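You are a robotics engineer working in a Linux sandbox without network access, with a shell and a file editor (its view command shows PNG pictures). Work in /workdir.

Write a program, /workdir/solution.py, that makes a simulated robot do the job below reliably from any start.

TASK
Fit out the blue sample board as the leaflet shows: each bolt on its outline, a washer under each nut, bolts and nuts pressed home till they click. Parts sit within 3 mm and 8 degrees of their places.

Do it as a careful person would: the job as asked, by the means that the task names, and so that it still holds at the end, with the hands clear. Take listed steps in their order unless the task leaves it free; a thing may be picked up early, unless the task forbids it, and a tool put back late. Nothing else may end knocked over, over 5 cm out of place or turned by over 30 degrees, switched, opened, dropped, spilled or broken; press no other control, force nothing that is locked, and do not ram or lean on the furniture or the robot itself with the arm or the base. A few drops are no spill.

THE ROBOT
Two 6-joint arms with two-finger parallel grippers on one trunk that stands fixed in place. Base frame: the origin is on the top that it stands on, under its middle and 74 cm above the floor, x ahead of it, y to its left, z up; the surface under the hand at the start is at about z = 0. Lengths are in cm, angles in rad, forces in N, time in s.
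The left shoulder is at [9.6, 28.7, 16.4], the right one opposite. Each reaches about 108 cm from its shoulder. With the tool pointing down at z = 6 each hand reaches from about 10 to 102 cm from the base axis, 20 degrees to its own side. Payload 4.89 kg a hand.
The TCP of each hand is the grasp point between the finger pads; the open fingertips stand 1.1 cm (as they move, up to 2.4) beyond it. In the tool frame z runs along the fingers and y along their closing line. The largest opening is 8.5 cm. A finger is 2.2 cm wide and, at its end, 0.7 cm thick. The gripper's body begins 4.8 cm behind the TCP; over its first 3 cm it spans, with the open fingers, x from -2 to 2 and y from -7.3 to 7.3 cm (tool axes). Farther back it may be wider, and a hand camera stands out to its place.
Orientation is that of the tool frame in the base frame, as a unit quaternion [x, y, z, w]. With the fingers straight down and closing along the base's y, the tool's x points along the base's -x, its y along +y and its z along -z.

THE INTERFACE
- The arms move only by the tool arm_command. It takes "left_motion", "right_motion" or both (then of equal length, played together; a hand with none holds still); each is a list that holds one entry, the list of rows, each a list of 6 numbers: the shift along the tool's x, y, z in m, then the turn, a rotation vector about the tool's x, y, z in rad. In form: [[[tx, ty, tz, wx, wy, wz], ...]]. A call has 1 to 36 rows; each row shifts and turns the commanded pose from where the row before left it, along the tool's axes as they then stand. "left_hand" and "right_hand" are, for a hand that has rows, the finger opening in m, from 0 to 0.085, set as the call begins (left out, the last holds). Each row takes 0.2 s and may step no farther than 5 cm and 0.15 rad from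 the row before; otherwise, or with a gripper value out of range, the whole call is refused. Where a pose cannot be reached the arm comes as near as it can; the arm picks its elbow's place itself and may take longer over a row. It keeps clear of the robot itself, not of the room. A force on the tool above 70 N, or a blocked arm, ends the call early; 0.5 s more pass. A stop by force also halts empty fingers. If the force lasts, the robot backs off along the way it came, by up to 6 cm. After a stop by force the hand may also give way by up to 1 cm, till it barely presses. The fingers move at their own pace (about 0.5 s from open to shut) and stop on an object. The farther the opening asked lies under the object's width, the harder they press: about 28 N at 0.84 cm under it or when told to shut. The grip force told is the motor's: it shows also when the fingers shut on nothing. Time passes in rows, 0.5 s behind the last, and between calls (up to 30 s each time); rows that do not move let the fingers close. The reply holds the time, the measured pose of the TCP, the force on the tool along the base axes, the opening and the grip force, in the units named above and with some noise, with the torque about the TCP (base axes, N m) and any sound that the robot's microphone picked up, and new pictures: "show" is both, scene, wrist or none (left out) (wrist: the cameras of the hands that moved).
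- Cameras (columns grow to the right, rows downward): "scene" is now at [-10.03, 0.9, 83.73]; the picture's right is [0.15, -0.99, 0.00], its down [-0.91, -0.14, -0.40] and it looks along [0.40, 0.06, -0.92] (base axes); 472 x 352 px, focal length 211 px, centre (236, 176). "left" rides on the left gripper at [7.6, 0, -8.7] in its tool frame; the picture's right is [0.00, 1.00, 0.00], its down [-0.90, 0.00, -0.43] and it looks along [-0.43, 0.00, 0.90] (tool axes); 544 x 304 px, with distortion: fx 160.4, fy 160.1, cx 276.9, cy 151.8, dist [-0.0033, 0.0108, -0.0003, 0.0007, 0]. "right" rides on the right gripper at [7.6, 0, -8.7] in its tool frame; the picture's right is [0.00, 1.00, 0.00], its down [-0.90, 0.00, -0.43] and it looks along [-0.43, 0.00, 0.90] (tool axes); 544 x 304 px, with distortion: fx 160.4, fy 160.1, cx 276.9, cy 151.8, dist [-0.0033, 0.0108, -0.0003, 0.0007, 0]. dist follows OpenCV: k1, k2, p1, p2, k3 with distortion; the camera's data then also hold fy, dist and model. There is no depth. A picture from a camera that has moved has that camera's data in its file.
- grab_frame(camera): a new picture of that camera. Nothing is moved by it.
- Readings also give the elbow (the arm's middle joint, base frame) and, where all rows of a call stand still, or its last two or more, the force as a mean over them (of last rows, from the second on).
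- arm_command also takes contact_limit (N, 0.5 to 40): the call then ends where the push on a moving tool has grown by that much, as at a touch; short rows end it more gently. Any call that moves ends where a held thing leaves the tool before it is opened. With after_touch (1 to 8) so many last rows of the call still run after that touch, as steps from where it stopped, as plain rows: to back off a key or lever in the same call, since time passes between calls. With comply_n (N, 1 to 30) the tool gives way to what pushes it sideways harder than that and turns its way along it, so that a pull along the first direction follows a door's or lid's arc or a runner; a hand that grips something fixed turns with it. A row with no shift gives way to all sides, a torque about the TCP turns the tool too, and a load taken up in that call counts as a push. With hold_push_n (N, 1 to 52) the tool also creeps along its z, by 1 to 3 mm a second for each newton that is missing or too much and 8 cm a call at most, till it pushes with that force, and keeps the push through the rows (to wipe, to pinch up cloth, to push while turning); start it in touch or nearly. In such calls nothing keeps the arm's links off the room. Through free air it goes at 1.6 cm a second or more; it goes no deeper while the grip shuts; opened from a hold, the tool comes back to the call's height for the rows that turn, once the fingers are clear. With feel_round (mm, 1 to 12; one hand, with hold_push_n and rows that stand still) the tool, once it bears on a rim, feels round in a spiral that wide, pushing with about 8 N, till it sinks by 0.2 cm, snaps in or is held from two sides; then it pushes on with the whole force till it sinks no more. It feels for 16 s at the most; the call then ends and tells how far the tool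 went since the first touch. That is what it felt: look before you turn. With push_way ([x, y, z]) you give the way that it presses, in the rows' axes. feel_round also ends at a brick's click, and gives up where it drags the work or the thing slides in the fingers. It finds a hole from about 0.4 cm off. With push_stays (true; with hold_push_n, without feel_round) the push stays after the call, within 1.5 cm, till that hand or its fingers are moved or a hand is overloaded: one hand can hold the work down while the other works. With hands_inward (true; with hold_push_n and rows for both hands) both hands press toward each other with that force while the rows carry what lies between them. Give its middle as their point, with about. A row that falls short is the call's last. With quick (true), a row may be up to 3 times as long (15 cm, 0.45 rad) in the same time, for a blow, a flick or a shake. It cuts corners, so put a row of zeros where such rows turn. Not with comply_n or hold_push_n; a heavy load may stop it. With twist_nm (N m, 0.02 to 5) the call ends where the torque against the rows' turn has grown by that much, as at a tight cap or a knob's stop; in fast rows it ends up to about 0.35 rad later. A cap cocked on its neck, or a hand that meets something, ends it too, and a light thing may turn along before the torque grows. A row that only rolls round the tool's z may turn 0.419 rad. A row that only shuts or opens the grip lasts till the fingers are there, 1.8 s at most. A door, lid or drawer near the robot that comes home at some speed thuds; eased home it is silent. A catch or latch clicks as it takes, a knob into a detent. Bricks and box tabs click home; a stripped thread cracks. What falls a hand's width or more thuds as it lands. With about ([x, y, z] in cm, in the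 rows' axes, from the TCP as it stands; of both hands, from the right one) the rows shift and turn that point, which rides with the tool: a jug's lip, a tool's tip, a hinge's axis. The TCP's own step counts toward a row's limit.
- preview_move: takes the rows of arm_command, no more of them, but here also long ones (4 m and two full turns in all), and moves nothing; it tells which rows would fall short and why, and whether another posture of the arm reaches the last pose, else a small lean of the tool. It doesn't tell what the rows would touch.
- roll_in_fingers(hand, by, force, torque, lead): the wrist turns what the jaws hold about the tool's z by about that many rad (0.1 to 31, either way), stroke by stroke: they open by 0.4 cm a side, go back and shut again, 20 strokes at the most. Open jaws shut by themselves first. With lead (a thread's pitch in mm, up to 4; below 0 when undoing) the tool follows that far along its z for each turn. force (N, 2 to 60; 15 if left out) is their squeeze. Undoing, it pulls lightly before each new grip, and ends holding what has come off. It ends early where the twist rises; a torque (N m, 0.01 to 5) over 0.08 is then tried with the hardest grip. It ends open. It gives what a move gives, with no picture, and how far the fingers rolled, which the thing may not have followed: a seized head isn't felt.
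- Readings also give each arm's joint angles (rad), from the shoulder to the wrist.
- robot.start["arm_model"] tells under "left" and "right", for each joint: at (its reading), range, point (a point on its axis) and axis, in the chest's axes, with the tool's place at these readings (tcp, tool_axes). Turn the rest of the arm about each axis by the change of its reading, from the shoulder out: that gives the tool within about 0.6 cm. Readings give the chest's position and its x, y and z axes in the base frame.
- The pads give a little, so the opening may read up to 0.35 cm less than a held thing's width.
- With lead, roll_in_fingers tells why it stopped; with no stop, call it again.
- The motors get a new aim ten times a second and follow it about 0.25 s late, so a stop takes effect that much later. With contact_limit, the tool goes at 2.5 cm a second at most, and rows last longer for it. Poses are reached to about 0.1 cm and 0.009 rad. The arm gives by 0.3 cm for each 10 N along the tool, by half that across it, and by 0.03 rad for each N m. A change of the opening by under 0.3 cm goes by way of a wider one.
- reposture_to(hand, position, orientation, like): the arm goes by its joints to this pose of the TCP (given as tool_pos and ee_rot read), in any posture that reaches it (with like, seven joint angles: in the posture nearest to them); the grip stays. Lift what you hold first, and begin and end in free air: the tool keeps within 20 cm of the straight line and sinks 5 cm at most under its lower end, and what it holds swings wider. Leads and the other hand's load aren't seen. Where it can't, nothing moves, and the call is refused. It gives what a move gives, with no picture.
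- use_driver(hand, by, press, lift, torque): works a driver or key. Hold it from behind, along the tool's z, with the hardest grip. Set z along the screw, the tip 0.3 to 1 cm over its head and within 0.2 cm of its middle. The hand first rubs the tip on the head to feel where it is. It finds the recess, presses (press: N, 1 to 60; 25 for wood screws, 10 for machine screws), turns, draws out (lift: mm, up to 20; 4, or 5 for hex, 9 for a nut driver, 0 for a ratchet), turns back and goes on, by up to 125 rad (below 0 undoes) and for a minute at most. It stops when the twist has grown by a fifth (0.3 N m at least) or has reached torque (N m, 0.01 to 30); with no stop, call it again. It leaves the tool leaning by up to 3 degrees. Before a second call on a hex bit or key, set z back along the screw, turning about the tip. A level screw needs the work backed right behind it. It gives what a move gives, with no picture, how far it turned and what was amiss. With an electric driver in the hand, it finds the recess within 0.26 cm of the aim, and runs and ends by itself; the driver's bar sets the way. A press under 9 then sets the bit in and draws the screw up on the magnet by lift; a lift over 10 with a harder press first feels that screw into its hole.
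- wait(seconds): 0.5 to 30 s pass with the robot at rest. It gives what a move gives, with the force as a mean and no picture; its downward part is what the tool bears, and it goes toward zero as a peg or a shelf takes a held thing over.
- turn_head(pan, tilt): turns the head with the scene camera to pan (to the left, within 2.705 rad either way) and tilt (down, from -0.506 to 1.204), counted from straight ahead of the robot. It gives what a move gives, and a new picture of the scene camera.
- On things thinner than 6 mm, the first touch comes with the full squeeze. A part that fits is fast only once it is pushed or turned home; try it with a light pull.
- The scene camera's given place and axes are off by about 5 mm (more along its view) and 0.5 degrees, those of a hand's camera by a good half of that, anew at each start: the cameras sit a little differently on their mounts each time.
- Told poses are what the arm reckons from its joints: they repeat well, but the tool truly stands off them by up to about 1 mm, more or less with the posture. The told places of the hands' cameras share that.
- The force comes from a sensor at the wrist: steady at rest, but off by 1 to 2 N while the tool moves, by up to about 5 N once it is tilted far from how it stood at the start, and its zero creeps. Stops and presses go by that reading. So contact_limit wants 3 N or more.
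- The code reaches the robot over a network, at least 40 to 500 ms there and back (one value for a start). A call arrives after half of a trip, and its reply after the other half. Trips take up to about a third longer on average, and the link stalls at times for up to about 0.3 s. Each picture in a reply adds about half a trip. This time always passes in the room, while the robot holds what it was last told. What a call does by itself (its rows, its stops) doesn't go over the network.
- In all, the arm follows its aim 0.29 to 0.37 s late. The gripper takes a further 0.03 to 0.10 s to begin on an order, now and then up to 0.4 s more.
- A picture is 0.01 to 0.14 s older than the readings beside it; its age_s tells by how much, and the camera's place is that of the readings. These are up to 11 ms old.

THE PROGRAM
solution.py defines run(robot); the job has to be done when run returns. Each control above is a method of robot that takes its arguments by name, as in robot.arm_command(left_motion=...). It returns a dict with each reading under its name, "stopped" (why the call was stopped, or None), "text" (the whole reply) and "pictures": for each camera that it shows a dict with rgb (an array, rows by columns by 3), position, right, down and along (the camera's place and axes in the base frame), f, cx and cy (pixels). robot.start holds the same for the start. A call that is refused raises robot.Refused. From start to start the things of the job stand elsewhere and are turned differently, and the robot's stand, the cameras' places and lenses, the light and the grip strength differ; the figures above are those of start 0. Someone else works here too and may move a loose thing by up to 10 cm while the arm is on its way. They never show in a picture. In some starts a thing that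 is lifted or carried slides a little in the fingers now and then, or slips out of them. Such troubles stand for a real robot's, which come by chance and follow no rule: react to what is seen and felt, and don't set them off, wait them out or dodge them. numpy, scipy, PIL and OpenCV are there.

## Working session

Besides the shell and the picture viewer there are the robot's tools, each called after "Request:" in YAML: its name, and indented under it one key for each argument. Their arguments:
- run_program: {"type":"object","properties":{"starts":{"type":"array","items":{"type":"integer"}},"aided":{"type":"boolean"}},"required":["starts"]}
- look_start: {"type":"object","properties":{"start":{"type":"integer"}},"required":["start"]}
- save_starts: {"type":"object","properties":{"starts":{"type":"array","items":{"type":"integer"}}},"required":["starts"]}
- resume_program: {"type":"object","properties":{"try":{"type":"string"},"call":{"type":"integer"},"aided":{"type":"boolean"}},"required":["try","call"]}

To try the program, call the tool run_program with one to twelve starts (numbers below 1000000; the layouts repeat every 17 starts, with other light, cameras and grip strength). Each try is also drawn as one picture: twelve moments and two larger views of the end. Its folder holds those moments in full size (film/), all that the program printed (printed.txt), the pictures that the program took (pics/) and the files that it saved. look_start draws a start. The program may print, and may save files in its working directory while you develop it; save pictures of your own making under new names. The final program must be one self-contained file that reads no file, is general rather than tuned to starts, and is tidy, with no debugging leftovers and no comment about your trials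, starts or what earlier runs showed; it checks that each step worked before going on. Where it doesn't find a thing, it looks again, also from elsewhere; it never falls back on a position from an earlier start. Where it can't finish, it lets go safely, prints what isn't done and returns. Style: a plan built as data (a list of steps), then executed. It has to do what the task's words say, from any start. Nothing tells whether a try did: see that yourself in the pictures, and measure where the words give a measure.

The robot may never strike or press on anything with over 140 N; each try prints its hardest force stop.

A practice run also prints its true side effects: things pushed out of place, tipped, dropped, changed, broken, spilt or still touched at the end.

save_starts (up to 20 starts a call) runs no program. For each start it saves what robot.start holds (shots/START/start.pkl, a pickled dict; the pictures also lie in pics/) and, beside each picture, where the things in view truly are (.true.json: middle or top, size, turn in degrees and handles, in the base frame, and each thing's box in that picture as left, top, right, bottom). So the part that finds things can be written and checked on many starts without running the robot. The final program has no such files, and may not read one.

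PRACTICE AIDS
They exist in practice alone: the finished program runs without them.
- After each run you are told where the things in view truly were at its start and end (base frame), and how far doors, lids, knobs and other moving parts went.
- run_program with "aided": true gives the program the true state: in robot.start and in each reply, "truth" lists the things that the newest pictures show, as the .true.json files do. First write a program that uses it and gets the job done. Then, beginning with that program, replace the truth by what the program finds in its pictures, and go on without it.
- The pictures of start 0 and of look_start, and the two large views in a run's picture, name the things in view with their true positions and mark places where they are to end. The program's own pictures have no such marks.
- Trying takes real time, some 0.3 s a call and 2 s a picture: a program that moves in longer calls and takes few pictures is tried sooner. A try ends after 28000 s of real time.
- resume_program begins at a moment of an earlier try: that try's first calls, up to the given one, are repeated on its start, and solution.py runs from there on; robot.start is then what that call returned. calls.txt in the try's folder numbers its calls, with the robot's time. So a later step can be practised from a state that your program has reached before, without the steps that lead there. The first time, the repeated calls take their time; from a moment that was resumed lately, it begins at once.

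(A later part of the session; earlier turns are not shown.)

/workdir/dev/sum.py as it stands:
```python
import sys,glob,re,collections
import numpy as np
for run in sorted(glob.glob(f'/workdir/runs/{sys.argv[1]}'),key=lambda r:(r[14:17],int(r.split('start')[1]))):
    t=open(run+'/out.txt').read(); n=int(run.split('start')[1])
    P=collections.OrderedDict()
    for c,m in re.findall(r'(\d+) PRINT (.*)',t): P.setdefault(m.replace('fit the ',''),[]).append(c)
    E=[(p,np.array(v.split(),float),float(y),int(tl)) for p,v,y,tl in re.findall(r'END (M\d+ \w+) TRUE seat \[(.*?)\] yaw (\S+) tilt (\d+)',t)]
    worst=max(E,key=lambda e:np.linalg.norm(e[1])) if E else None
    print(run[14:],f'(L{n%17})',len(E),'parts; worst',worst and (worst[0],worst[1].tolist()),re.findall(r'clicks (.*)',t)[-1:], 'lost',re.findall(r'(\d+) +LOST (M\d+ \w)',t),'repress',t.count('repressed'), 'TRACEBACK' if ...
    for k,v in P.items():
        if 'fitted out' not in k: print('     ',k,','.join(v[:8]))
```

```bash
cd /workdir && python3 dev/sum.py '014*'; for k in bolt washer nut; do grep "DROP.*$k" runs/014*/out.txt | sed 's/runs.014_start//; s/.out.txt: */ /; s/DROP //; s/  */ /g'; done
```

```text
014_start35 (L1) 3 parts; worst ('M12 nut', [-0.06, 0.05, 0.08]) [] lost [] repress 0 
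014_start37 (L3) 4 parts; worst ('M24 bolt', [-0.01, 0.05, 0.03]) [] lost [('305', 'M24 w')] repress 1 
      look over the table: the right arm fell short 4
      M12 bolt: the left arm was stopped 212,230
      M24 washer: the right arm was stopped 304
      M10 nut: the fingers don't get down beside it 667
      Not done: M12 bolt 727
014_start39 (L5) 5 parts; worst ('M20 bolt', [0.02, 0.1, -0.02]) [] lost [('559', 'M24 n'), ('621', 'M20 n')] repress 1 
      M24 nut: it didn't go home 551
      M20 nut: it didn't go home 613
014_start41 (L7) 5 parts; worst ('M20 washer', [0.05, 0.0, 0.08]) [] lost [('499', 'M10 w'), ('597', 'M20 n'), ('649', 'M16 n')] repress 0 
      M10 washer: it didn't go home 491
      M20 nut: it didn't go home 589
      M16 nut: it didn't go home 641
014_start42 (L8) 1 parts; worst ('M20 nut', [-0.02, 0.0, 0.03]) [] lost [('380', 'M20 w'), ('467', 'M12 w'), ('663', 'M16 n')] repress 0 
      M20 washer: it didn't go home 372
      M12 washer: the right arm was stopped 459
      M24 nut: the fingers don't get down beside it 536,561
      M16 nut: it didn't go home 655
      Not done: M24 nut 753
014_start43 (L9) 1 parts; worst ('M12 bolt', [-0.01, -0.02, 0.01]) [] lost [('168', 'M16 b'), ('590', 'M20 n'), ('676', 'M12 n')] repress 0 
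      M16 bolt: the right arm was stopped 167
      M10 washer: the fingers closed to 0.47 cm 457
      M10 washer: the fingers closed to 2.2 cm 493
      M20 nut: it didn't go home 582
      M12 nut: the right arm was stopped 675
      Not done: M10 washer 726
35 94 M24 bolt [-49.27 -6.77] False went [0.41 0.71] z 1.5 tilt 30
35 135 M20 bolt [-22.71 5.06] False went [-1.85 -0.79] z 2.2 tilt 34
35 176 M16 bolt [-47.09 1.01] False went [ 3.27 -1.96] z 1.0 tilt 30
35 217 M12 bolt [-27.71 12.79] False went [-3.26 -0.53] z 0.8 tilt 90
35 258 M10 bolt [-8.48 7.33] True went [ 1.91 -0.75] z 2.8 tilt 150
37 145 M20 bolt [-10.09 -5.77] True went [3.71 3.01] z 3.4 tilt 90
37 192 M16 bolt [-9.88 -0.24] True went [1.48 0.71] z 5.0 tilt 39
37 271 M10 bolt [-34.51 8.49] False went [11.21 0.95] z 0.7 tilt 30
39 93 M24 bolt [ 9.96 -1.84] True went [-1.14 -0.56] z 3.6 tilt 30
39 234 M12 bolt [-2.81 33.53] False went [-3.1 -0.69] z 0.8 tilt 90
41 101 M24 bolt [-2.07 -7.55] True went [-4.23 2.53] z 2.7 tilt 34
41 202 M16 bolt [-11.31 -8.38] True went [-0.06 0.06] z 2.9 tilt 34
41 288 M10 bolt [-34.62 -0.22] False went [ 5.75 -1.17] z 0.7 tilt 150
42 93 M24 bolt [-0.81 -4.58] True went [0.49 1.08] z 4.2 tilt 30
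42 140 M20 bolt [9.44 7.22] True went [1.37 1.14] z 3.3 tilt 150
42 186 M16 bolt [-49.9 8.76] False went [ 0.78 -5.16] z 1.0 tilt 90
42 227 M12 bolt [-3.13 -6.2 ] True went [-7.03 -2.37] z 0.8 tilt 150
42 268 M10 bolt [-39.28 4.45] False went [-0.43 0.38] z 1.8 tilt 30
43 94 M24 bolt [4.11 1.28] True went [-0.2 1.2] z 3.6 tilt 90
43 135 M20 bolt [ 8.58 -8.43] True went [ 1.02 -0.14] z 3.1 tilt 56
43 257 M10 bolt [-35.08 4.07] False went [ 0.6 -0.41] z 1.7 tilt 90
35 299 M24 washer [26.41 12.78] False went [ 1.21 -0.6 ] z 1.1 tilt 25
35 342 M20 washer [-5.96 1.79] True went [0.19 0.15] z 2.6 tilt 11
35 385 M16 washer [36.48 8.45] False went [-3.79 -0.1 ] z 0.2 tilt 0
35 429 M12 washer [23.46 2.78] False went [ 0.02 -0.03] z 0.1 tilt 0
37 345 M20 washer [19.98 3.13] False went [-0.07 0.36] z 0.2 tilt 0
37 388 M16 washer [-13.22 8.93] True went [ 0.02 -0.06] z 2.3 tilt 0
37 430 M12 washer [28.59 3.09] False went [0.15 0.67] z 1.6 tilt 0
39 341 M24 washer [-1.41 -6.06] True went [-0.05 -0.08] z 3.4 tilt 32
39 382 M20 washer [ 8.79 -2.73] True went [0.02 0.1 ] z 5.0 tilt 5
39 423 M16 washer [10.15 3.81] True went [0.55 1.49] z 2.3 tilt 180
39 500 M10 washer [ 19.72 -30.72] False went [-0.07 0.01] z 0.1 tilt 0
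41 331 M24 washer [-8.67 -0.14] True went [-0.04 0.17] z 3.4 tilt 33
41 410 M16 washer [-4.44 4. ] True went [-0.05 -0.24] z 2.3 tilt 0
41 451 M12 washer [-9.16 2.64] True went [0.56 0.13] z 2.2 tilt 0
42 314 M24 washer [-2.04 1.45] True went [-0.16 -0.04] z 3.7 tilt 42
42 424 M16 washer [44.73 10.44] False went [0.97 0.06] z 1.5 tilt 90
42 511 M10 washer [15.6 4.85] True went [-0.05 -0.09] z 2.2 tilt 0
43 303 M24 washer [30.19 7.65] False went [-0.34 -0.04] z 0.2 tilt 0
43 344 M20 washer [23.54 7.11] False went [0.09 0.01] z 0.2 tilt 0
43 385 M16 washer [40.56 13.4 ] False went [-0.09 -0.06] z 2.5 tilt 36
43 428 M12 washer [ 3.01 -3.9 ] True went [-2.81 2.38] z 2.2 tilt 0
35 507 M24 nut [ 1.71 -3.9 ] True went [ 1.2 -1.41] z 3.9 tilt 90
35 548 M20 nut [-0.31 -1.46] True went [-0.76 -1.29] z 3.2 tilt 170
35 589 M16 nut [9.17 2.99] True went [-0.05 -0.06] z 2.8 tilt 0
37 515 M24 nut [-4.83 7.81] True went [0.1 0.08] z 3.1 tilt 0
37 597 M16 nut [28.33 13.71] False went [0.46 1.29] z 1.1 tilt 25
37 640 M12 nut [ 17.79 -10.34] False went [-1.33 -0.62] z 0.5 tilt 180
39 665 M16 nut [14.49 -2.13] True went [ 4.05 -3.72] z 1.2 tilt 90
39 706 M12 nut [-5.38 2.24] True went [-0.01 -0.02] z 2.6 tilt 0
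41 540 M24 nut [ 4.4 -1.85] True went [-3.15 2.4 ] z 3.2 tilt 175
42 704 M12 nut [44.22 -2. ] False went [0.19 1.3 ] z 0.5 tilt 0
42 743 M10 nut [ 13.66 -11.73] False went [-0.85 -0.77] z 0.9 tilt 90
43 533 M24 nut [ 9.9 -12.22] False went [-0.39 -1.64] z 1.0 tilt 0
43 640 M16 nut [-13.22 8.49] True went [0. 0.01] z 2.8 tilt 0
43 716 M10 nut [-9.4 -6.1] True went [-0.01 -0.03] z 2.5 tilt 0
```

```bash
cd /workdir && ls src dev && wc -l src/* && cat dev/build.py && cat src/a_head.py
```

```text
dev:
a.txt
b.txt
base.py
build.py
calls.py
cam.py
crop.py
devtail.py
ed.py
load.py
mkset.py
mont.py
mounts.pkl
pic.py
picks.pkl
poses.pkl
rep.py
show.sh
src_old
sum.py
t1.py
t10.py
t11.py
t12.py
t13.py
t14.py
t15.py
t16.py
t17.py
t18.py
t19.py
t2.py
t3.py
t4.py
t5.py
t6.py
t7.py
t8.py
t9.py
truthloc.py
x1.py
x2.py
x3.py

src:
a_head.py
b_view.py
c_board.py
d_parts.py
e_arm.py
f_grasp.py
g_job.py
  181 src/a_head.py
  104 src/b_view.py
  137 src/c_board.py
  176 src/d_parts.py
  191 src/e_arm.py
   73 src/f_grasp.py
  508 src/g_job.py
 1370 total
import sys,glob,re
s=''.join(open(f).read() for f in sorted(glob.glob('/workdir/src/[a-y]_*.py')))
if 'final' in sys.argv: s=''.join(l for l in s.splitlines(True) if not l.rstrip().endswith('#dev'))
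else:
    for extra in sys.argv[1:]: s+='\n'+open(extra).read()
    s+=open('/workdir/dev/devtail.py').read()
s=re.sub(r'\n+(# -{64} )',r'\n\n\n\1',s)
compile(s,'s','exec'); open('/workdir/solution.py','w').write(s); print(len(s.splitlines()),'lines')
"""Fit out the blue sample board: five bolts, then five washers, then five nuts.

Lengths are in cm, angles in rad and forces in N. A frame is a pair (position, rotation matrix).
The pose of a loose part is (x, y, z, yaw, pitch), that of the board (x, y, z, yaw).
"""
from collections import namedtuple
from contextlib import suppress
from functools import lru_cache
from itertools import groupby, islice, product

import cv2
import numpy as np
from scipy.optimize import least_squares
from scipy.spatial.transform import Rotation

# ---------------------------------------------------------------- the kit

Size = namedtuple("Size", "name thread flats head length washer washer_high nut_high")
SIZES = (
    Size("M10", 1.0, 1.7, 0.64, 6.64, 2.0, 0.20, 0.8),
    Size("M12", 1.2, 1.9, 0.75, 7.25, 2.4, 0.25, 1.0),
    Size("M16", 1.6, 2.4, 1.00, 8.00, 3.0, 0.30, 1.3),
    Size("M20", 2.0, 3.0, 1.25, 9.25, 3.7, 0.30, 1.6),
    Size("M24", 2.4, 3.6, 1.50, 10.5, 4.4, 0.40, 1.9),
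)

# The board's x runs from M10 to M24, its y from the pegs to the tips of the bolts.
BOARD_HALF = np.array([16.5, 10.0])
BOARD_TOP = 2.07
BORDER_LINE = (16.17, 9.71)
COLUMN_X = (-12.69, -6.49, -0.29, 5.91, 12.11)
PEG_Y = -5.0
HEAD_Y = -1.4
LEAFLET_HALF_WIDTH, LEAFLET_DEPTH, LEAFLET_LEAN, LEAFLET_HEIGHT = 21.0, 19.0, 13.4, 26.5


class Part(namedtuple("Part", "kind column")):
    """A bolt (x toward its tip), a washer or a nut (x toward a corner), with the origin in its middle."""

    def __str__(self):
        return f"{self.size.name} {self.kind}"

    @property
    def size(self):
        return SIZES[self.column]

    @property
    def width(self):
        """What the fingers span when they hold it."""
        return {"bolt": self.size.thread, "washer": self.size.washer, "nut": self.size.flats}[self.kind]

    @property
    def height(self):
        return {"bolt": self.size.thread, "washer": self.size.washer_high, "nut": self.size.nut_high}[self.kind]

    @property
    def lying_z(self):
        """Height of its middle over the surface that it lies on."""
        return 0.27 * self.size.flats + 0.23 * self.size.thread if self.kind == "bolt" else self.height / 2

    @property
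    def seat(self):
        """Its place, in the board's axes from the middle of the board's face."""
        size, x = self.size, COLUMN_X[self.column]
        if self.kind == "bolt":
            return np.array([x, HEAD_Y + size.length / 2, size.flats / np.sqrt(3) + 0.22])
        return np.array([x, PEG_Y, self.height / 2 + (size.washer_high if self.kind == "nut" else 0.0)])


# ---------------------------------------------------------------- geometry

UP = np.array([0.0, 0.0, 1.0])
FINGERS_DOWN = np.diag([-1.0, 1.0, -1.0])


def wrap(angle, period=2 * np.pi):
    return (angle + period / 2) % period - period / 2


def norm(vectors):
    return np.linalg.norm(vectors, axis=-1)


def rotation(vector):
    return Rotation.from_rotvec(vector).as_matrix()


def turn_between(axes, other):
    """The rotation vector, in the first axes, that takes them to the other."""
    return Rotation.from_matrix(axes.T @ other).as_rotvec()


def turned(yaw, pitch=0.0):
    """Rotation matrices for a pitch about y followed by a yaw about z."""
    yaw, pitch = np.broadcast_arrays(yaw, pitch)
    c, s, cp, sp = np.cos(yaw), np.sin(yaw), np.cos(pitch), np.sin(pitch)
    entries = [c * cp, -s, c * sp, s * cp, c, s * sp, -sp, 0 * c, cp]
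    return np.stack(entries, -1).reshape(yaw.shape + (3, 3))


def pointing_down(yaw, lean=0.0, roll=0.0):
    """Tool axes with the fingers down and the hand camera looking toward yaw."""
    return turned(yaw) @ FINGERS_DOWN @ rotation([roll, lean, 0.0])


def at_height(point, z):
    return np.array([point[0], point[1], z])


def raised(frame, by):
    return frame[0] + by * UP, frame[1]


def frame_of(pose):
    return pose[..., :3], turned(pose[..., 3], pose[..., 4])


def placed(frame, points):
    """Points given in one frame, or in a stack of frames, in the base's axes."""
    return frame[0][..., None, :] + points @ np.swapaxes(frame[1], -1, -2)


def from_board(board, points):
    return board[:3] + np.asarray(points) @ turned(board[3]).T


def to_board(board, points):
    return (np.asarray(points) - board[:3]) @ turned(board[3])


def over_board(board, point):
    return bool(np.all(np.abs(to_board(board, point[:3])[:2]) < BOARD_HALF))


def grid(*axes):
    return np.stack(np.meshgrid(*axes, indexing="ij"), -1).reshape(-1, len(axes)).astype(float)


def circle(count):
    angles = np.arange(count) * 2 * np.pi / count
    return np.stack([np.cos(angles), np.sin(angles), 0 * angles], -1)


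def segment_distance(points, a, b):
    a, b = np.asarray(a, float), np.asarray(b, float)
    along = np.clip((points - a) @ (b - a) / max((b - a) @ (b - a), 1e-9), 0, 1)
    return norm(points - a - along[..., None] * (b - a))


def climb(score, start, spread, rounds=9, count=120):
    """Maximise a vectorised score by sampling ever closer round the best samples."""
    random = np.random.default_rng(0)
    best, spread = np.array(start, float), np.array(spread, float)
    for _ in range(rounds):
        steps = random.normal(size=(count // 2, len(best))) * spread
        samples = np.vstack([best, best + steps, best - steps])
        best = samples[np.argsort(-score(samples))[:5]].mean(0)
        spread *= 0.7
    return best


def fingertip(opening):
    """How far the fingertips stand beyond the TCP: they swing on links as the gripper closes."""
    link = 5.7
    return 2.4 - 0.92 * (link - np.sqrt(link ** 2 - (opening / 2 - 0.5) ** 2))


def hand_pieces(opening):
    """The corners of the convex pieces of the gripper, in the tool frame."""
    y, z = opening / 2, fingertip(opening)
    outlines = (
        (1.1, [(y, z), (y + 0.7, z), (y + 1.4, z - 1.9), (y + 1.4, z - 3.8), (y, z - 3.8)]),
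        (1.5, [(y, z - 3.8), (y + 1.6, z - 3.6), (y + 3.2, z - 4.8), (y + 3.2, z - 5.8), (y, z - 5.8)]),
        (2.0, [(y + 0.1, z - 4.2), (y + 1.5, z - 4.2), (y + 3.1, z - 5.3), (6.9, -9.0), (0.6, -8.0)]),
    )
    palm = [np.vstack([circle(12) * (3.3, 3.6, 0) - 5.9 * UP, circle(12) * (3.9, 4.3, 0) - 9.0 * UP]),
            grid([-1.6, 1.6], [-2.1, 2.1], [-9.0, -5.0])]
    return palm + [np.array([(x, side * b, c) for x in (-half, half) for b, c in outline])
                   for side in (-1, 1) for half, outline in outlines]
```

```bash
cd /workdir && cat src/g_job.py
```

```text
# ---------------------------------------------------------------- the job

TABLE = ((-6, 63), (-56, 69))
SUPPORTS = {"bolt": (0.0, 1.7), "washer": (0.0, 2.6), "nut": (0.0,)}
GOOD_FIT = {"bolt": 0.6, "washer": 0.68, "nut": 0.55}
LENIENCY = 0.13
BOLT_LEEWAY = 0.35
# x, y, z, yaw and lean of the left hand as it surveys its side of the table
STATIONS = ((12, 14, 12, -2.8, 0), (27, 36, 16, 0, 0.4), (42, 50, 16, 0, 0.2), (44, 24, 16, 0, 0))

Sighting = namedtuple("Sighting", "score pose views")


def square(middle, reach):
    return [(value - reach, value + reach) for value in middle[:2]]


class Job:
    def __init__(self, robot):
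        self.link = Link(robot)
        self.arms = {side: Arm(self.link, side) for side in ("left", "right")}
        self.arm = None             # the arm at work; the other is parked
        self.board = None
        self.leaflet = None
        self.surveys = [[]]         # lists of views, each of one state of the table
        self.doubts = []            # (part, pose) where a part was sought in vain
        self.tried = []             # (part, grasp)
        self.strays = {}            # part: where it was lost, or None once that place has been looked over
        self.carried = None         # (part, the frame from which it was taken)
        self.fitted = []

    def use(self, arm):
        """Bring this arm over the table, and the other one out of its way."""
        if arm is not self.arm:
            if self.arm:
                self.arm.park()
            self.arm = arm
            arm.unpark()
        return arm

    def arms_for(self, *points):
        return sorted(self.arms.values(), key=lambda arm: sum(map(arm.strain, points)) - (arm is self.arm))

    def allows(self, frame, opening):
        """A quick test of a frame against the arm's range and the leaflet."""
        _, reach, _, spin, _, _ = self.arm.polar((frame[0] - 20 * frame[1][:, 2], frame[1]))
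        return 10 < reach < 90 and abs(spin) < 2.95 and clear_of_leaflet(frame, opening, self.leaflet)

    def look_from(self, frames):
        """Views from those of these frames that the hand can go to."""
        for frame in frames:
            if clear_of_leaflet(frame, self.arm.opening, self.leaflet) and self.arm.reaches(frame):
                self.arm.travel(frame)
                yield self.arm.look()

    # ------------------------------------------------------------ getting to know the table

    def look_over_table(self):
        for arm in self.arms.values():
            arm.park()
        self.arm = None
        for pan, tilt in ((0.0, 1.15), (0.25, 1.0), (-0.25, 1.0)):
            view = View(self.link.call("turn_head", pan=pan, tilt=tilt)["pictures"]["scene"])
            board = spot_board(view)
            if board is not None:
                self.board, self.leaflet = board, find_leaflet(view)
                trace('   leaflet', self.leaflet, 'board', self.board)  #dev
                for arm in self.arms.values():
                    arm.fence = self.leaflet[0] - 5
                return
        raise Setback("the board is not in sight")

    def calibrate_camera(self, side):
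        arm = self.use(self.arms[side])
        x, y = np.clip(self.board[0], 25, self.leaflet[0] - 8), self.board[1]
        views = list(self.look_from(arm.over((x, y + aside), TRAVEL_Z, spin)
                                    for aside, spin in ((5, -2.3), (-5, -0.8), (5, 0.8), (-5, 2.3))))
        result = calibrate(views) if len(views) > 2 else None
        if result is None:
            self.look_over_table()
            raise Setback("the views of the board don't agree")
        arm.mount, self.board = result
        self.surveys[-1] += views
        keep('mount', side, arm.mount)  #dev

    def survey(self, side):
        arm = self.use(self.arms[side])
        arm.grip(WIDE_OPEN)
        self.surveys[-1] += self.look_from((np.array([x, arm.sign * y, z], float), pointing_down(arm.sign * yaw, lean))
                                           for x, y, z, yaw, lean in STATIONS)

    def look_round(self, point):
        arm = self.use(self.arms_for(point)[0])
        arm.grip(WIDE_OPEN)
        self.surveys.append(list(self.look_from(arm.freed(arm.over(point, SURVEY_Z, spin)) for spin in (-2.1, 0, 2.1))))

    def find_board(self):
        """Bring the board's pose up to date: it is loose, and may have been moved."""
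        board = track_board(self.arm.look(), self.board)
        if board is None:
            frames = (self.arm.freed(self.arm.over(self.board, SURVEY_Z, spin)) for spin in (0, 1.5, -1.5))
            guesses = ((view, spot_board(view)) for view in self.look_from(frames))
            found = (track_board(view, guess) for view, guess in guesses if guess is not None)
            board = next((board for board in found if board is not None), None)
        if board is None:
            raise Setback("the board is not in sight")
        self.board = board

    # ------------------------------------------------------------ finding a part

    def rivals(self, part):
        """The loose parts that might be taken for this one."""
        others = (Part(kind, column) for kind in SUPPORTS for column in range(len(SIZES)))
        return [other for other in others if other != part and other not in self.fitted
                and (other.kind == "bolt") == (part.kind == "bolt")
                and abs(np.log(other.width / part.width)) < (0.3 if other.kind == part.kind else 0.1)]

    def may_lie_at(self, part, pose):
        if over_board(self.board, pose):
            return part in self.strays and pose[2] > BOARD_TOP
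        depth, across, _ = (pose[:3] - self.leaflet) @ turned(self.leaflet[2])
        return (norm(pose[:2]) > 4.5 and all(norm(pose[:2] - arm.base) > 7.5 for arm in self.arms.values())
                and depth < (0.5 if abs(across) < LEAFLET_HALF_WIDTH - 0.5 else LEAFLET_DEPTH))

    def search(self, part, views, area, doubts=()):
        """The likeliest place of the part in these views; one that is in doubt, or suits another part better,
        counts less."""
        supports = SUPPORTS[part.kind] + (BOARD_TOP,) * (part in self.strays)
        poses = likely_poses(part, views, area, supports, lambda pose: self.may_lie_at(part, pose), 6) if views else []
        best = Sighting(GOOD_FIT[part.kind] - LENIENCY, None, views)
        for score, pose in sorted((settle(part, pose, views) for pose in poses), key=lambda fit: -fit[0]):
            doubt = 0.2 * sum(other == part and norm(pose[:2] - spot[:2]) < 1.5 for other, spot in doubts)
            if score - doubt > best.score:
                rival = max((settle(other, pose + np.append((other.lying_z - part.lying_z) * UP, (0, 0)), views)[0]
                             for other in self.rivals(part)), default=0)
                trace(f'      candidate {score:.2f} rival {rival:.2f} doubt {doubt:.1f}', pose, truth_error(part, pose))  #dev
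                score -= doubt + 2 * max(rival - score, 0)
                if score > best.score:
                    best = Sighting(score, pose, views)
        return best

    def sightings(self, part):
        """What the surveys at hand show of the part, and after that what new ones show."""
        yield max((self.search(part, views, TABLE, self.doubts) for views in self.surveys[:1] + self.surveys[1:][-2:]),
                  key=lambda sighting: sighting.score)
        self.surveys.append([])
        for arm in self.arms_for():
            self.survey(arm.side)
            yield self.search(part, self.surveys[-1], TABLE, self.doubts)

    def locate(self, part):
        """Where the part seems to be. Once it has been lost or missed, a weak sighting is the last resort."""
        wary = part in self.strays or any(other == part for other, _ in self.doubts)
        found = []
        for sighting in self.sightings(part):
            if sighting.pose is not None:
                found.append(sighting)
                if not wary or sighting.score > GOOD_FIT[part.kind]:
                    break
        if not found:
            raise Setback("it is not in sight")
        return max(found, key=lambda sighting: sighting.score)

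    def forget(self, part, pose):
        """Strike the part from the surveys at a place that it has left."""
        rim = placed(frame_of(pose), outline(part)[0])
        for views in self.surveys:
            for view in views:
                view.erase(np.vstack([rim, rim - 0.7 * part.height * UP]))

    def forget_if_gone(self, part, pose, views):
        rim = placed(frame_of(pose), outline(part)[0])
        if any(view.shows_ground(rim, over_board(self.board, pose)).mean() > 0.7 for view in views):
            self.forget(part, pose)

    def approach(self, part, sighting):
        """Bring a hand over the place where the part was seen, and look for it closely from two sides."""
        pose = sighting.pose
        for arm in self.arms_for(pose, from_board(self.board, part.seat)):
            self.use(arm).grip(part.width + 1.7)
            grasp = self.choose_grasp(part, sighting)
            if grasp:
                break
        else:
            self.doubts.append((part, pose))
            raise Setback("neither hand reaches it")
        position, axes = hover(grasp.frame)
        asides = ((-4, 6, 0), (-4, -6, 0), (0, 0, 0), (-6, 0, 0), (5, 0, 0))
        views = list(islice(self.look_from((at_height(position + axes @ aside, TRAVEL_Z), axes) for aside in asides), 2))
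        keep('close', part, pose, len(views), self.board, [tuple(p) for p in self.fitted], self.leaflet)  #dev
        found = self.search(part, views, square(pose, 2))
        if found.score < GOOD_FIT[part.kind]:
            found = max(found, self.search(part, views, square(pose, 15), self.doubts), key=lambda other: other.score)
            self.doubts.append((part, pose))
            self.forget_if_gone(part, pose, views)
        if found.pose is None:
            raise Setback("it isn't where it was seen")
        return found

    # ------------------------------------------------------------ taking a part

    def floor_under(self, pose):
        return BOARD_TOP if over_board(self.board, pose) else 0.0

    def choose_grasp(self, part, sighting):
        """The best grasp with which the arm at work can both take the part and set it; None if there is none."""
        arm, pose, floor = self.arm, sighting.pose, self.floor_under(sighting.pose)
        near = norm((arm.position - pose[:3])[:2]) < 12
        tried = [grasp for other, grasp in self.tried if other == part]

        def cost(grasp):
            turning = norm(turn_between(arm.axes, grasp.frame[1])) if near else abs(arm.polar(grasp.frame)[3])
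            repeats = sum(norm(grasp.frame[0] - other.frame[0]) < 0.4 and grasp.opening >= other.opening
                          and norm(turn_between(grasp.frame[1], other.frame[1])) < 0.15 for other in tried)
            by_post = ramp(norm(placed(grasp.frame, CAMERA_IN_TOOL)[0, :2]), 14, 6)
            return (grasp.cost + 0.2 * turning + 3 * repeats + by_post
                    + 4 * crowding(grasp.frame, grasp.opening, sighting.views, floor > 0))

        out_of_reach = []
        for grasp in sorted((grasp for grasp in grasps(part, pose, floor) if self.allows(*grasp[:2])), key=cost):
            if not any(np.allclose(grasp.frame[1], axes) for axes in out_of_reach):
                if arm.reaches(grasp.frame) and self.choose_setting(part, [grasp.hold]):
                    trace('      grasp', arm.side, round(cost(grasp), 2), arm.polar(grasp.frame), round(grasp.opening, 2), grasp.hold[0], len(out_of_reach))  #dev
                    return grasp
                out_of_reach.append(grasp.frame[1])
        return None

    def pick(self, part):
        """Take the part; gives its frame in the tool's axes."""
        sighting = self.locate(part)
        for _ in range(3):
            earlier, sighting = sighting, self.approach(part, sighting)
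            if norm(sighting.pose[:2] - earlier.pose[:2]) < 2.5:
                break
        arm, grasp = self.arm, self.choose_grasp(part, sighting)
        if grasp is None:
            raise Setback("there is no room to take it")
        self.tried.append((part, grasp))
        standoff = part.height + 1.5
        arm.travel(raised(grasp.frame, standoff))
        view = arm.look()
        keep('pick', part, sighting.pose, len(sighting.views) + 1)  #dev
        _, pose = fit_part(part, sighting.pose, sighting.views + [view], 0.4 * np.array(SPREADS[part.kind]))
        score, _ = fit_part(part, pose, [view], (0.03, 0.03, 0, 0, 0))
        trace(f'      exact {score:.2f}', pose, truth_error(part, pose))  #dev
        if score < 0.6 * GOOD_FIT[part.kind]:
            self.forget_if_gone(part, sighting.pose, [view])
            raise Setback("it isn't under the hand")
        grasp = min((other for other in grasps(part, pose, self.floor_under(pose)) if other.opening == grasp.opening),
                    key=lambda other: norm(other.hold[0] - grasp.hold[0]) + 5 * norm(turn_between(other.frame[1], arm.axes)),
                    default=grasp)
        hold = self.close_on(grasp, standoff - 0.6)
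        keep('grip', part, hold)  #dev
        if not self.spans(part):
            if any(self.spans(other) for other in self.rivals(part)):
                self.doubts.append((part, pose))
            raise Setback(f"the fingers closed to {arm.opening} cm")
        self.carried = part, arm.frame
        self.doubts = [doubt for doubt in self.doubts if doubt[0] != part]
        self.forget(part, pose)
        return hold

    def close_on(self, grasp, standoff):
        """Go down round the part and shut the fingers; gives the hold that results."""
        arm = self.arm
        arm.grip(grasp.opening)
        arm.home_in(raised(grasp.frame, standoff))
        if arm.lower(grasp.frame, 5):
            arm.shift(0.05 * UP)
        miss = arm.position - grasp.frame[0]
        if miss[2] > grasp.slack + 0.1 or norm(miss[:2]) > 0.4:
            raise Setback("the fingers don't get down beside it")
        arm.grip(0.0)
        arm.look()  #dev
        arm.move(rest=2)
        trace('      grip', arm.opening, 'miss', miss, 'F', arm.force)  #dev
        return grasp.hold[0] - miss @ arm.axes * (1, 0, 1), grasp.hold[1]

    def spans(self, part):
        """Whether the fingers have closed on something of just this part's width."""
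        return -0.05 * part.width - 0.07 < self.arm.opening - part.width < 0.08

    def holds(self, part):
        return self.arm.opening > part.width - 0.4

    # ------------------------------------------------------------ setting a part

    def choose_setting(self, part, holds):
        """The easiest of these holds, with a turn on the board, in which the arm reaches the part's place."""
        def cost(setting):
            _, _, _, spin, lean, _ = self.arm.polar(seat_frame(part, self.board, *setting))
            return abs(spin) + 5 * abs(np.sin(setting[1])) + 40 * abs(lean)

        for setting in sorted(product(holds, seat_turns(part)), key=cost):
            frame = seat_frame(part, self.board, *setting)
            if self.allows(frame, part.width + 1) and self.arm.reaches(frame):
                return setting
        return None

    def line_up(self, part, setting, offset):
        """Come down, watching the board, to this offset in its axes from the part's place; gives the tool's frame
        at that place."""
        def aim():
            position, axes = seat_frame(part, self.board, *setting)
            return position + turned(self.board[3]) @ offset, axes

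        for _ in range(3):
            self.arm.travel(hover(aim()))
            self.find_board()
            self.arm.travel(raised(aim(), 0.4))
            self.find_board()
            if norm(self.arm.position - aim()[0]) < 0.8:
                self.arm.home_in(aim())
                return seat_frame(part, self.board, *setting)
        raise Setback("the board doesn't stay in sight")

    def feel_for_clip(self, entry, unloaded):
        """Lower a bolt into the mouth of its clips, then slide it along till its head touches the first of them."""
        arm, onward = self.arm, turned(self.board[3])[:, 1]
        for _ in range(2):
            if not arm.lower(entry, 5):
                break
        for step in (BOLT_LEEWAY - 0.1, 0.12, 0.12, 0.12, 0.12, 0.12):
            arm.shift(step * onward, rest=2)
            push = (unloaded - arm.force) @ onward
            trace('      slide', round((arm.position - entry[0]) @ onward - BOLT_LEEWAY, 2), round(arm.position[2] - entry[0][2], 2), round(push, 1))  #dev
            if push > 3:
                arm.shift(-(push / STIFFNESS[0] + 0.1) * onward, rest=1)
                return
        raise Setback("its head doesn't meet the clip")

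    def press(self, unloaded, clicks, most):
        """Push down step by step, giving way sideways, till the push has grown to the most; tells whether a
        further click came before that."""
        arm = self.arm
        for _ in range(20):
            load = arm.force - unloaded
            trace('      press', arm.position, load, self.link.clicks - clicks)  #dev
            if self.link.clicks > clicks or load[2] > most:
                break
            arm.shift(np.append(np.clip(0.7 * load[:2] / STIFFNESS[:2], -0.1, 0.1), -0.15), rest=2)
        clicked = self.link.clicks > clicks
        arm.shift(0.7 * (arm.force - unloaded - 6 * UP) / STIFFNESS, rest=2)
        trace('      eased', arm.force - unloaded, self.link.clicks - clicks)  #dev
        return clicked

    def place(self, part, hold):
        """Set the part that the hand holds in its place, and let go of it."""
        arm, size, setting = self.arm, part.size, self.choose_setting(part, [hold])
        if setting is None:
            raise Setback("its place is out of reach")
        entry = (0, -BOLT_LEEWAY, size.thread) if part.kind == "bolt" else (0, 0, size.washer_high + size.nut_high)
        seat = self.line_up(part, setting, entry + 0.9 * UP)
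        keep('over', part, hold, self.board)  #dev
        trace('      over', truth_seat(part), 'F', arm.force)  #dev
        if not self.holds(part):
            raise Setback("it has left the fingers")
        arm.move(rest=2)
        unloaded, clicks = arm.force, self.link.clicks
        if part.kind == "bolt":
            self.feel_for_clip((at_height(arm.position, seat[0][2] + 0.65 * size.thread), seat[1]), unloaded)
            seat = at_height(arm.position, seat[0][2]), seat[1]
        arm.lower(raised(seat, -0.2))
        trace('      in', arm.position - seat[0], 'F', arm.force - unloaded)  #dev
        down = seat[0][2] + (WASHER_FALL + 0.45 if part.kind == "washer" else 0.6)
        if part.kind != "bolt" and arm.position[2] > down:
            arm.move(rest=3, hold_push_n=8, feel_round=5, push_way=(-UP @ arm.axes).tolist())
            trace('      felt', arm.position - seat[0], 'F', arm.force - unloaded)  #dev
        if part.kind != "washer" and self.holds(part):
            self.press(unloaded, clicks, 20)
        if self.link.clicks <= clicks and not (self.holds(part) and arm.position[2] < down):
            raise Setback("it didn't go home")
        arm.grip(part.width + 0.7)
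        self.carried = None
        self.strays.pop(part, None)
        self.fitted.append(part)
        arm.travel(hover(arm.frame))
        arm.look()  #dev
        keep('done', part, self.board)  #dev
        trace('      done', self.link.clicks - clicks, truth_seat(part))  #dev
        if part.kind != "washer" and self.link.clicks <= clicks:
            self.press_home(part)

    def press_home(self, part):
        """Press a part that lies in its place with the fingertips: a bolt on its shank, a nut on both sides of its peg."""
        for arm in self.arms_for(from_board(self.board, part.seat)):
            self.use(arm).grip(0.0 if part.kind == "bolt" else part.size.thread)
            setting = self.choose_setting(part, touches(part))
            if setting:
                break
        else:
            raise Setback(f"neither hand reaches the {part}")
        seat = self.line_up(part, setting, 1.2 * UP)
        unloaded, clicks = arm.force, self.link.clicks
        arm.lower(raised(seat, -0.2))
        trace('      touch', part, arm.position - seat[0], 'F', arm.force - unloaded)  #dev
        if not self.press(unloaded, clicks, 10) and abs(arm.position[2] - seat[0][2]) > 0.35:
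            self.fitted.remove(part)
            self.strays[part] = arm.position
            raise Setback(f"the {part} has left its place")
        arm.travel(hover(arm.frame))
        trace('      repressed', self.link.clicks - clicks, truth_seat(part))  #dev

    def fit(self, part):
        if part.kind == "nut" and Part("washer", part.column) not in self.fitted:
            raise Setback("its washer is missing")
        if part in self.strays and self.strays[part] is not None:
            self.look_round(self.strays[part])
            keep('stray', part, self.strays[part], len(self.surveys[-1]), self.board, [tuple(p) for p in self.fitted], self.leaflet)  #dev
            self.strays[part] = None
        if part not in self.fitted:
            self.place(part, self.pick(part))

    def unclicked(self):
        return sum(part.kind != "washer" for part in self.fitted) - self.link.clicks

    def count_clicks(self):
        """Press the bolts and nuts once more for as long as one of them is loose; fit again any that has strayed."""
        for part in list(self.fitted):
            if part.kind != "washer" and self.unclicked() > 0:
                self.press_home(part)
        for part in list(self.strays):
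            self.fit(part)
        trace('      clicks', self.link.clicks, 'short', self.unclicked())  #dev
        if self.unclicked() > 0:
            raise Setback(f"{self.unclicked()} of them didn't")

    def stand_clear(self):
        arm = self.arm
        arm.travel(arm.freed(arm.over(self.board, 25)))
        arm.grip(WIDE_OPEN)
        arm.look()  #dev
        trace('      END', *(f'\n           END {part} {truth_seat(part)}' for part in self.fitted))  #dev

    def recover(self):
        """After a setback: put down what the hand holds, where it came from if that can be done, and back off."""
        arm = self.arm
        if arm is None:
            return
        if self.carried:
            part, origin = self.carried
            arm.move(rest=3)
            with suppress(Setback):
                if self.holds(part):
                    arm.back_off()
                    arm.travel(raised(origin, 1.5))
            if self.holds(part):
                arm.lower((at_height(arm.position, 2), arm.axes), 5)
            self.carried, self.strays[part] = None, arm.position
            trace('      LOST', part, arm.position, arm.opening)  #dev
        arm.grip(arm.opening + 0.6)
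        arm.back_off()


# ---------------------------------------------------------------- the plan

Step = namedtuple("Step", "stage title action arguments", defaults=[()])


def fitting(kind):
    parts = [Part(kind, column) for column in reversed(range(len(SIZES)))]
    return [Step(kind, f"fit the {part}", Job.fit, (part,)) for part in parts]


PLAN = [
    Step("overview", "look over the table", Job.look_over_table),
    Step("survey", "calibrate the right camera", Job.calibrate_camera, ("right",)),
    Step("survey", "survey the right side", Job.survey, ("right",)),
    Step("survey", "calibrate the left camera", Job.calibrate_camera, ("left",)),
    Step("survey", "survey the left side", Job.survey, ("left",)),
    *fitting("bolt"),
    Step("bolt", "see that all bolts have clicked", Job.count_clicks),
    *fitting("washer"),
    *fitting("nut"),
    Step("check", "see that all bolts and nuts have clicked", Job.count_clicks),
    Step("end", "move the hands clear", Job.stand_clear),
]
VITAL_STAGES = ("overview", "survey")
ATTEMPTS, PASSES = 4, 2


def attempt(job, step):
    """Try a step a few times; tells whether it worked."""
    trace(step.title)  #dev
    for _ in range(ATTEMPTS):
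        try:
            step.action(job, *step.arguments)
            return True
        except Setback as setback:
            print(f"{step.title}: {setback}")
            with suppress(Setback):
                job.recover()
    return False


def run(robot):
    """Work through the plan stage by stage; a step that fails gets another turn at the end of its stage."""
    job, undone = Job(robot), []
    for _, steps in groupby(PLAN, key=lambda step: step.stage):
        pending = list(steps)
        if not any(step.stage in VITAL_STAGES for step in undone):
            for _ in range(PASSES):
                pending = [step for step in pending if not attempt(job, step)]
        undone += pending
    for step in undone:
        print(f"Not done: {step.title}")
    if not undone:
        print("The board is fitted out.")
```

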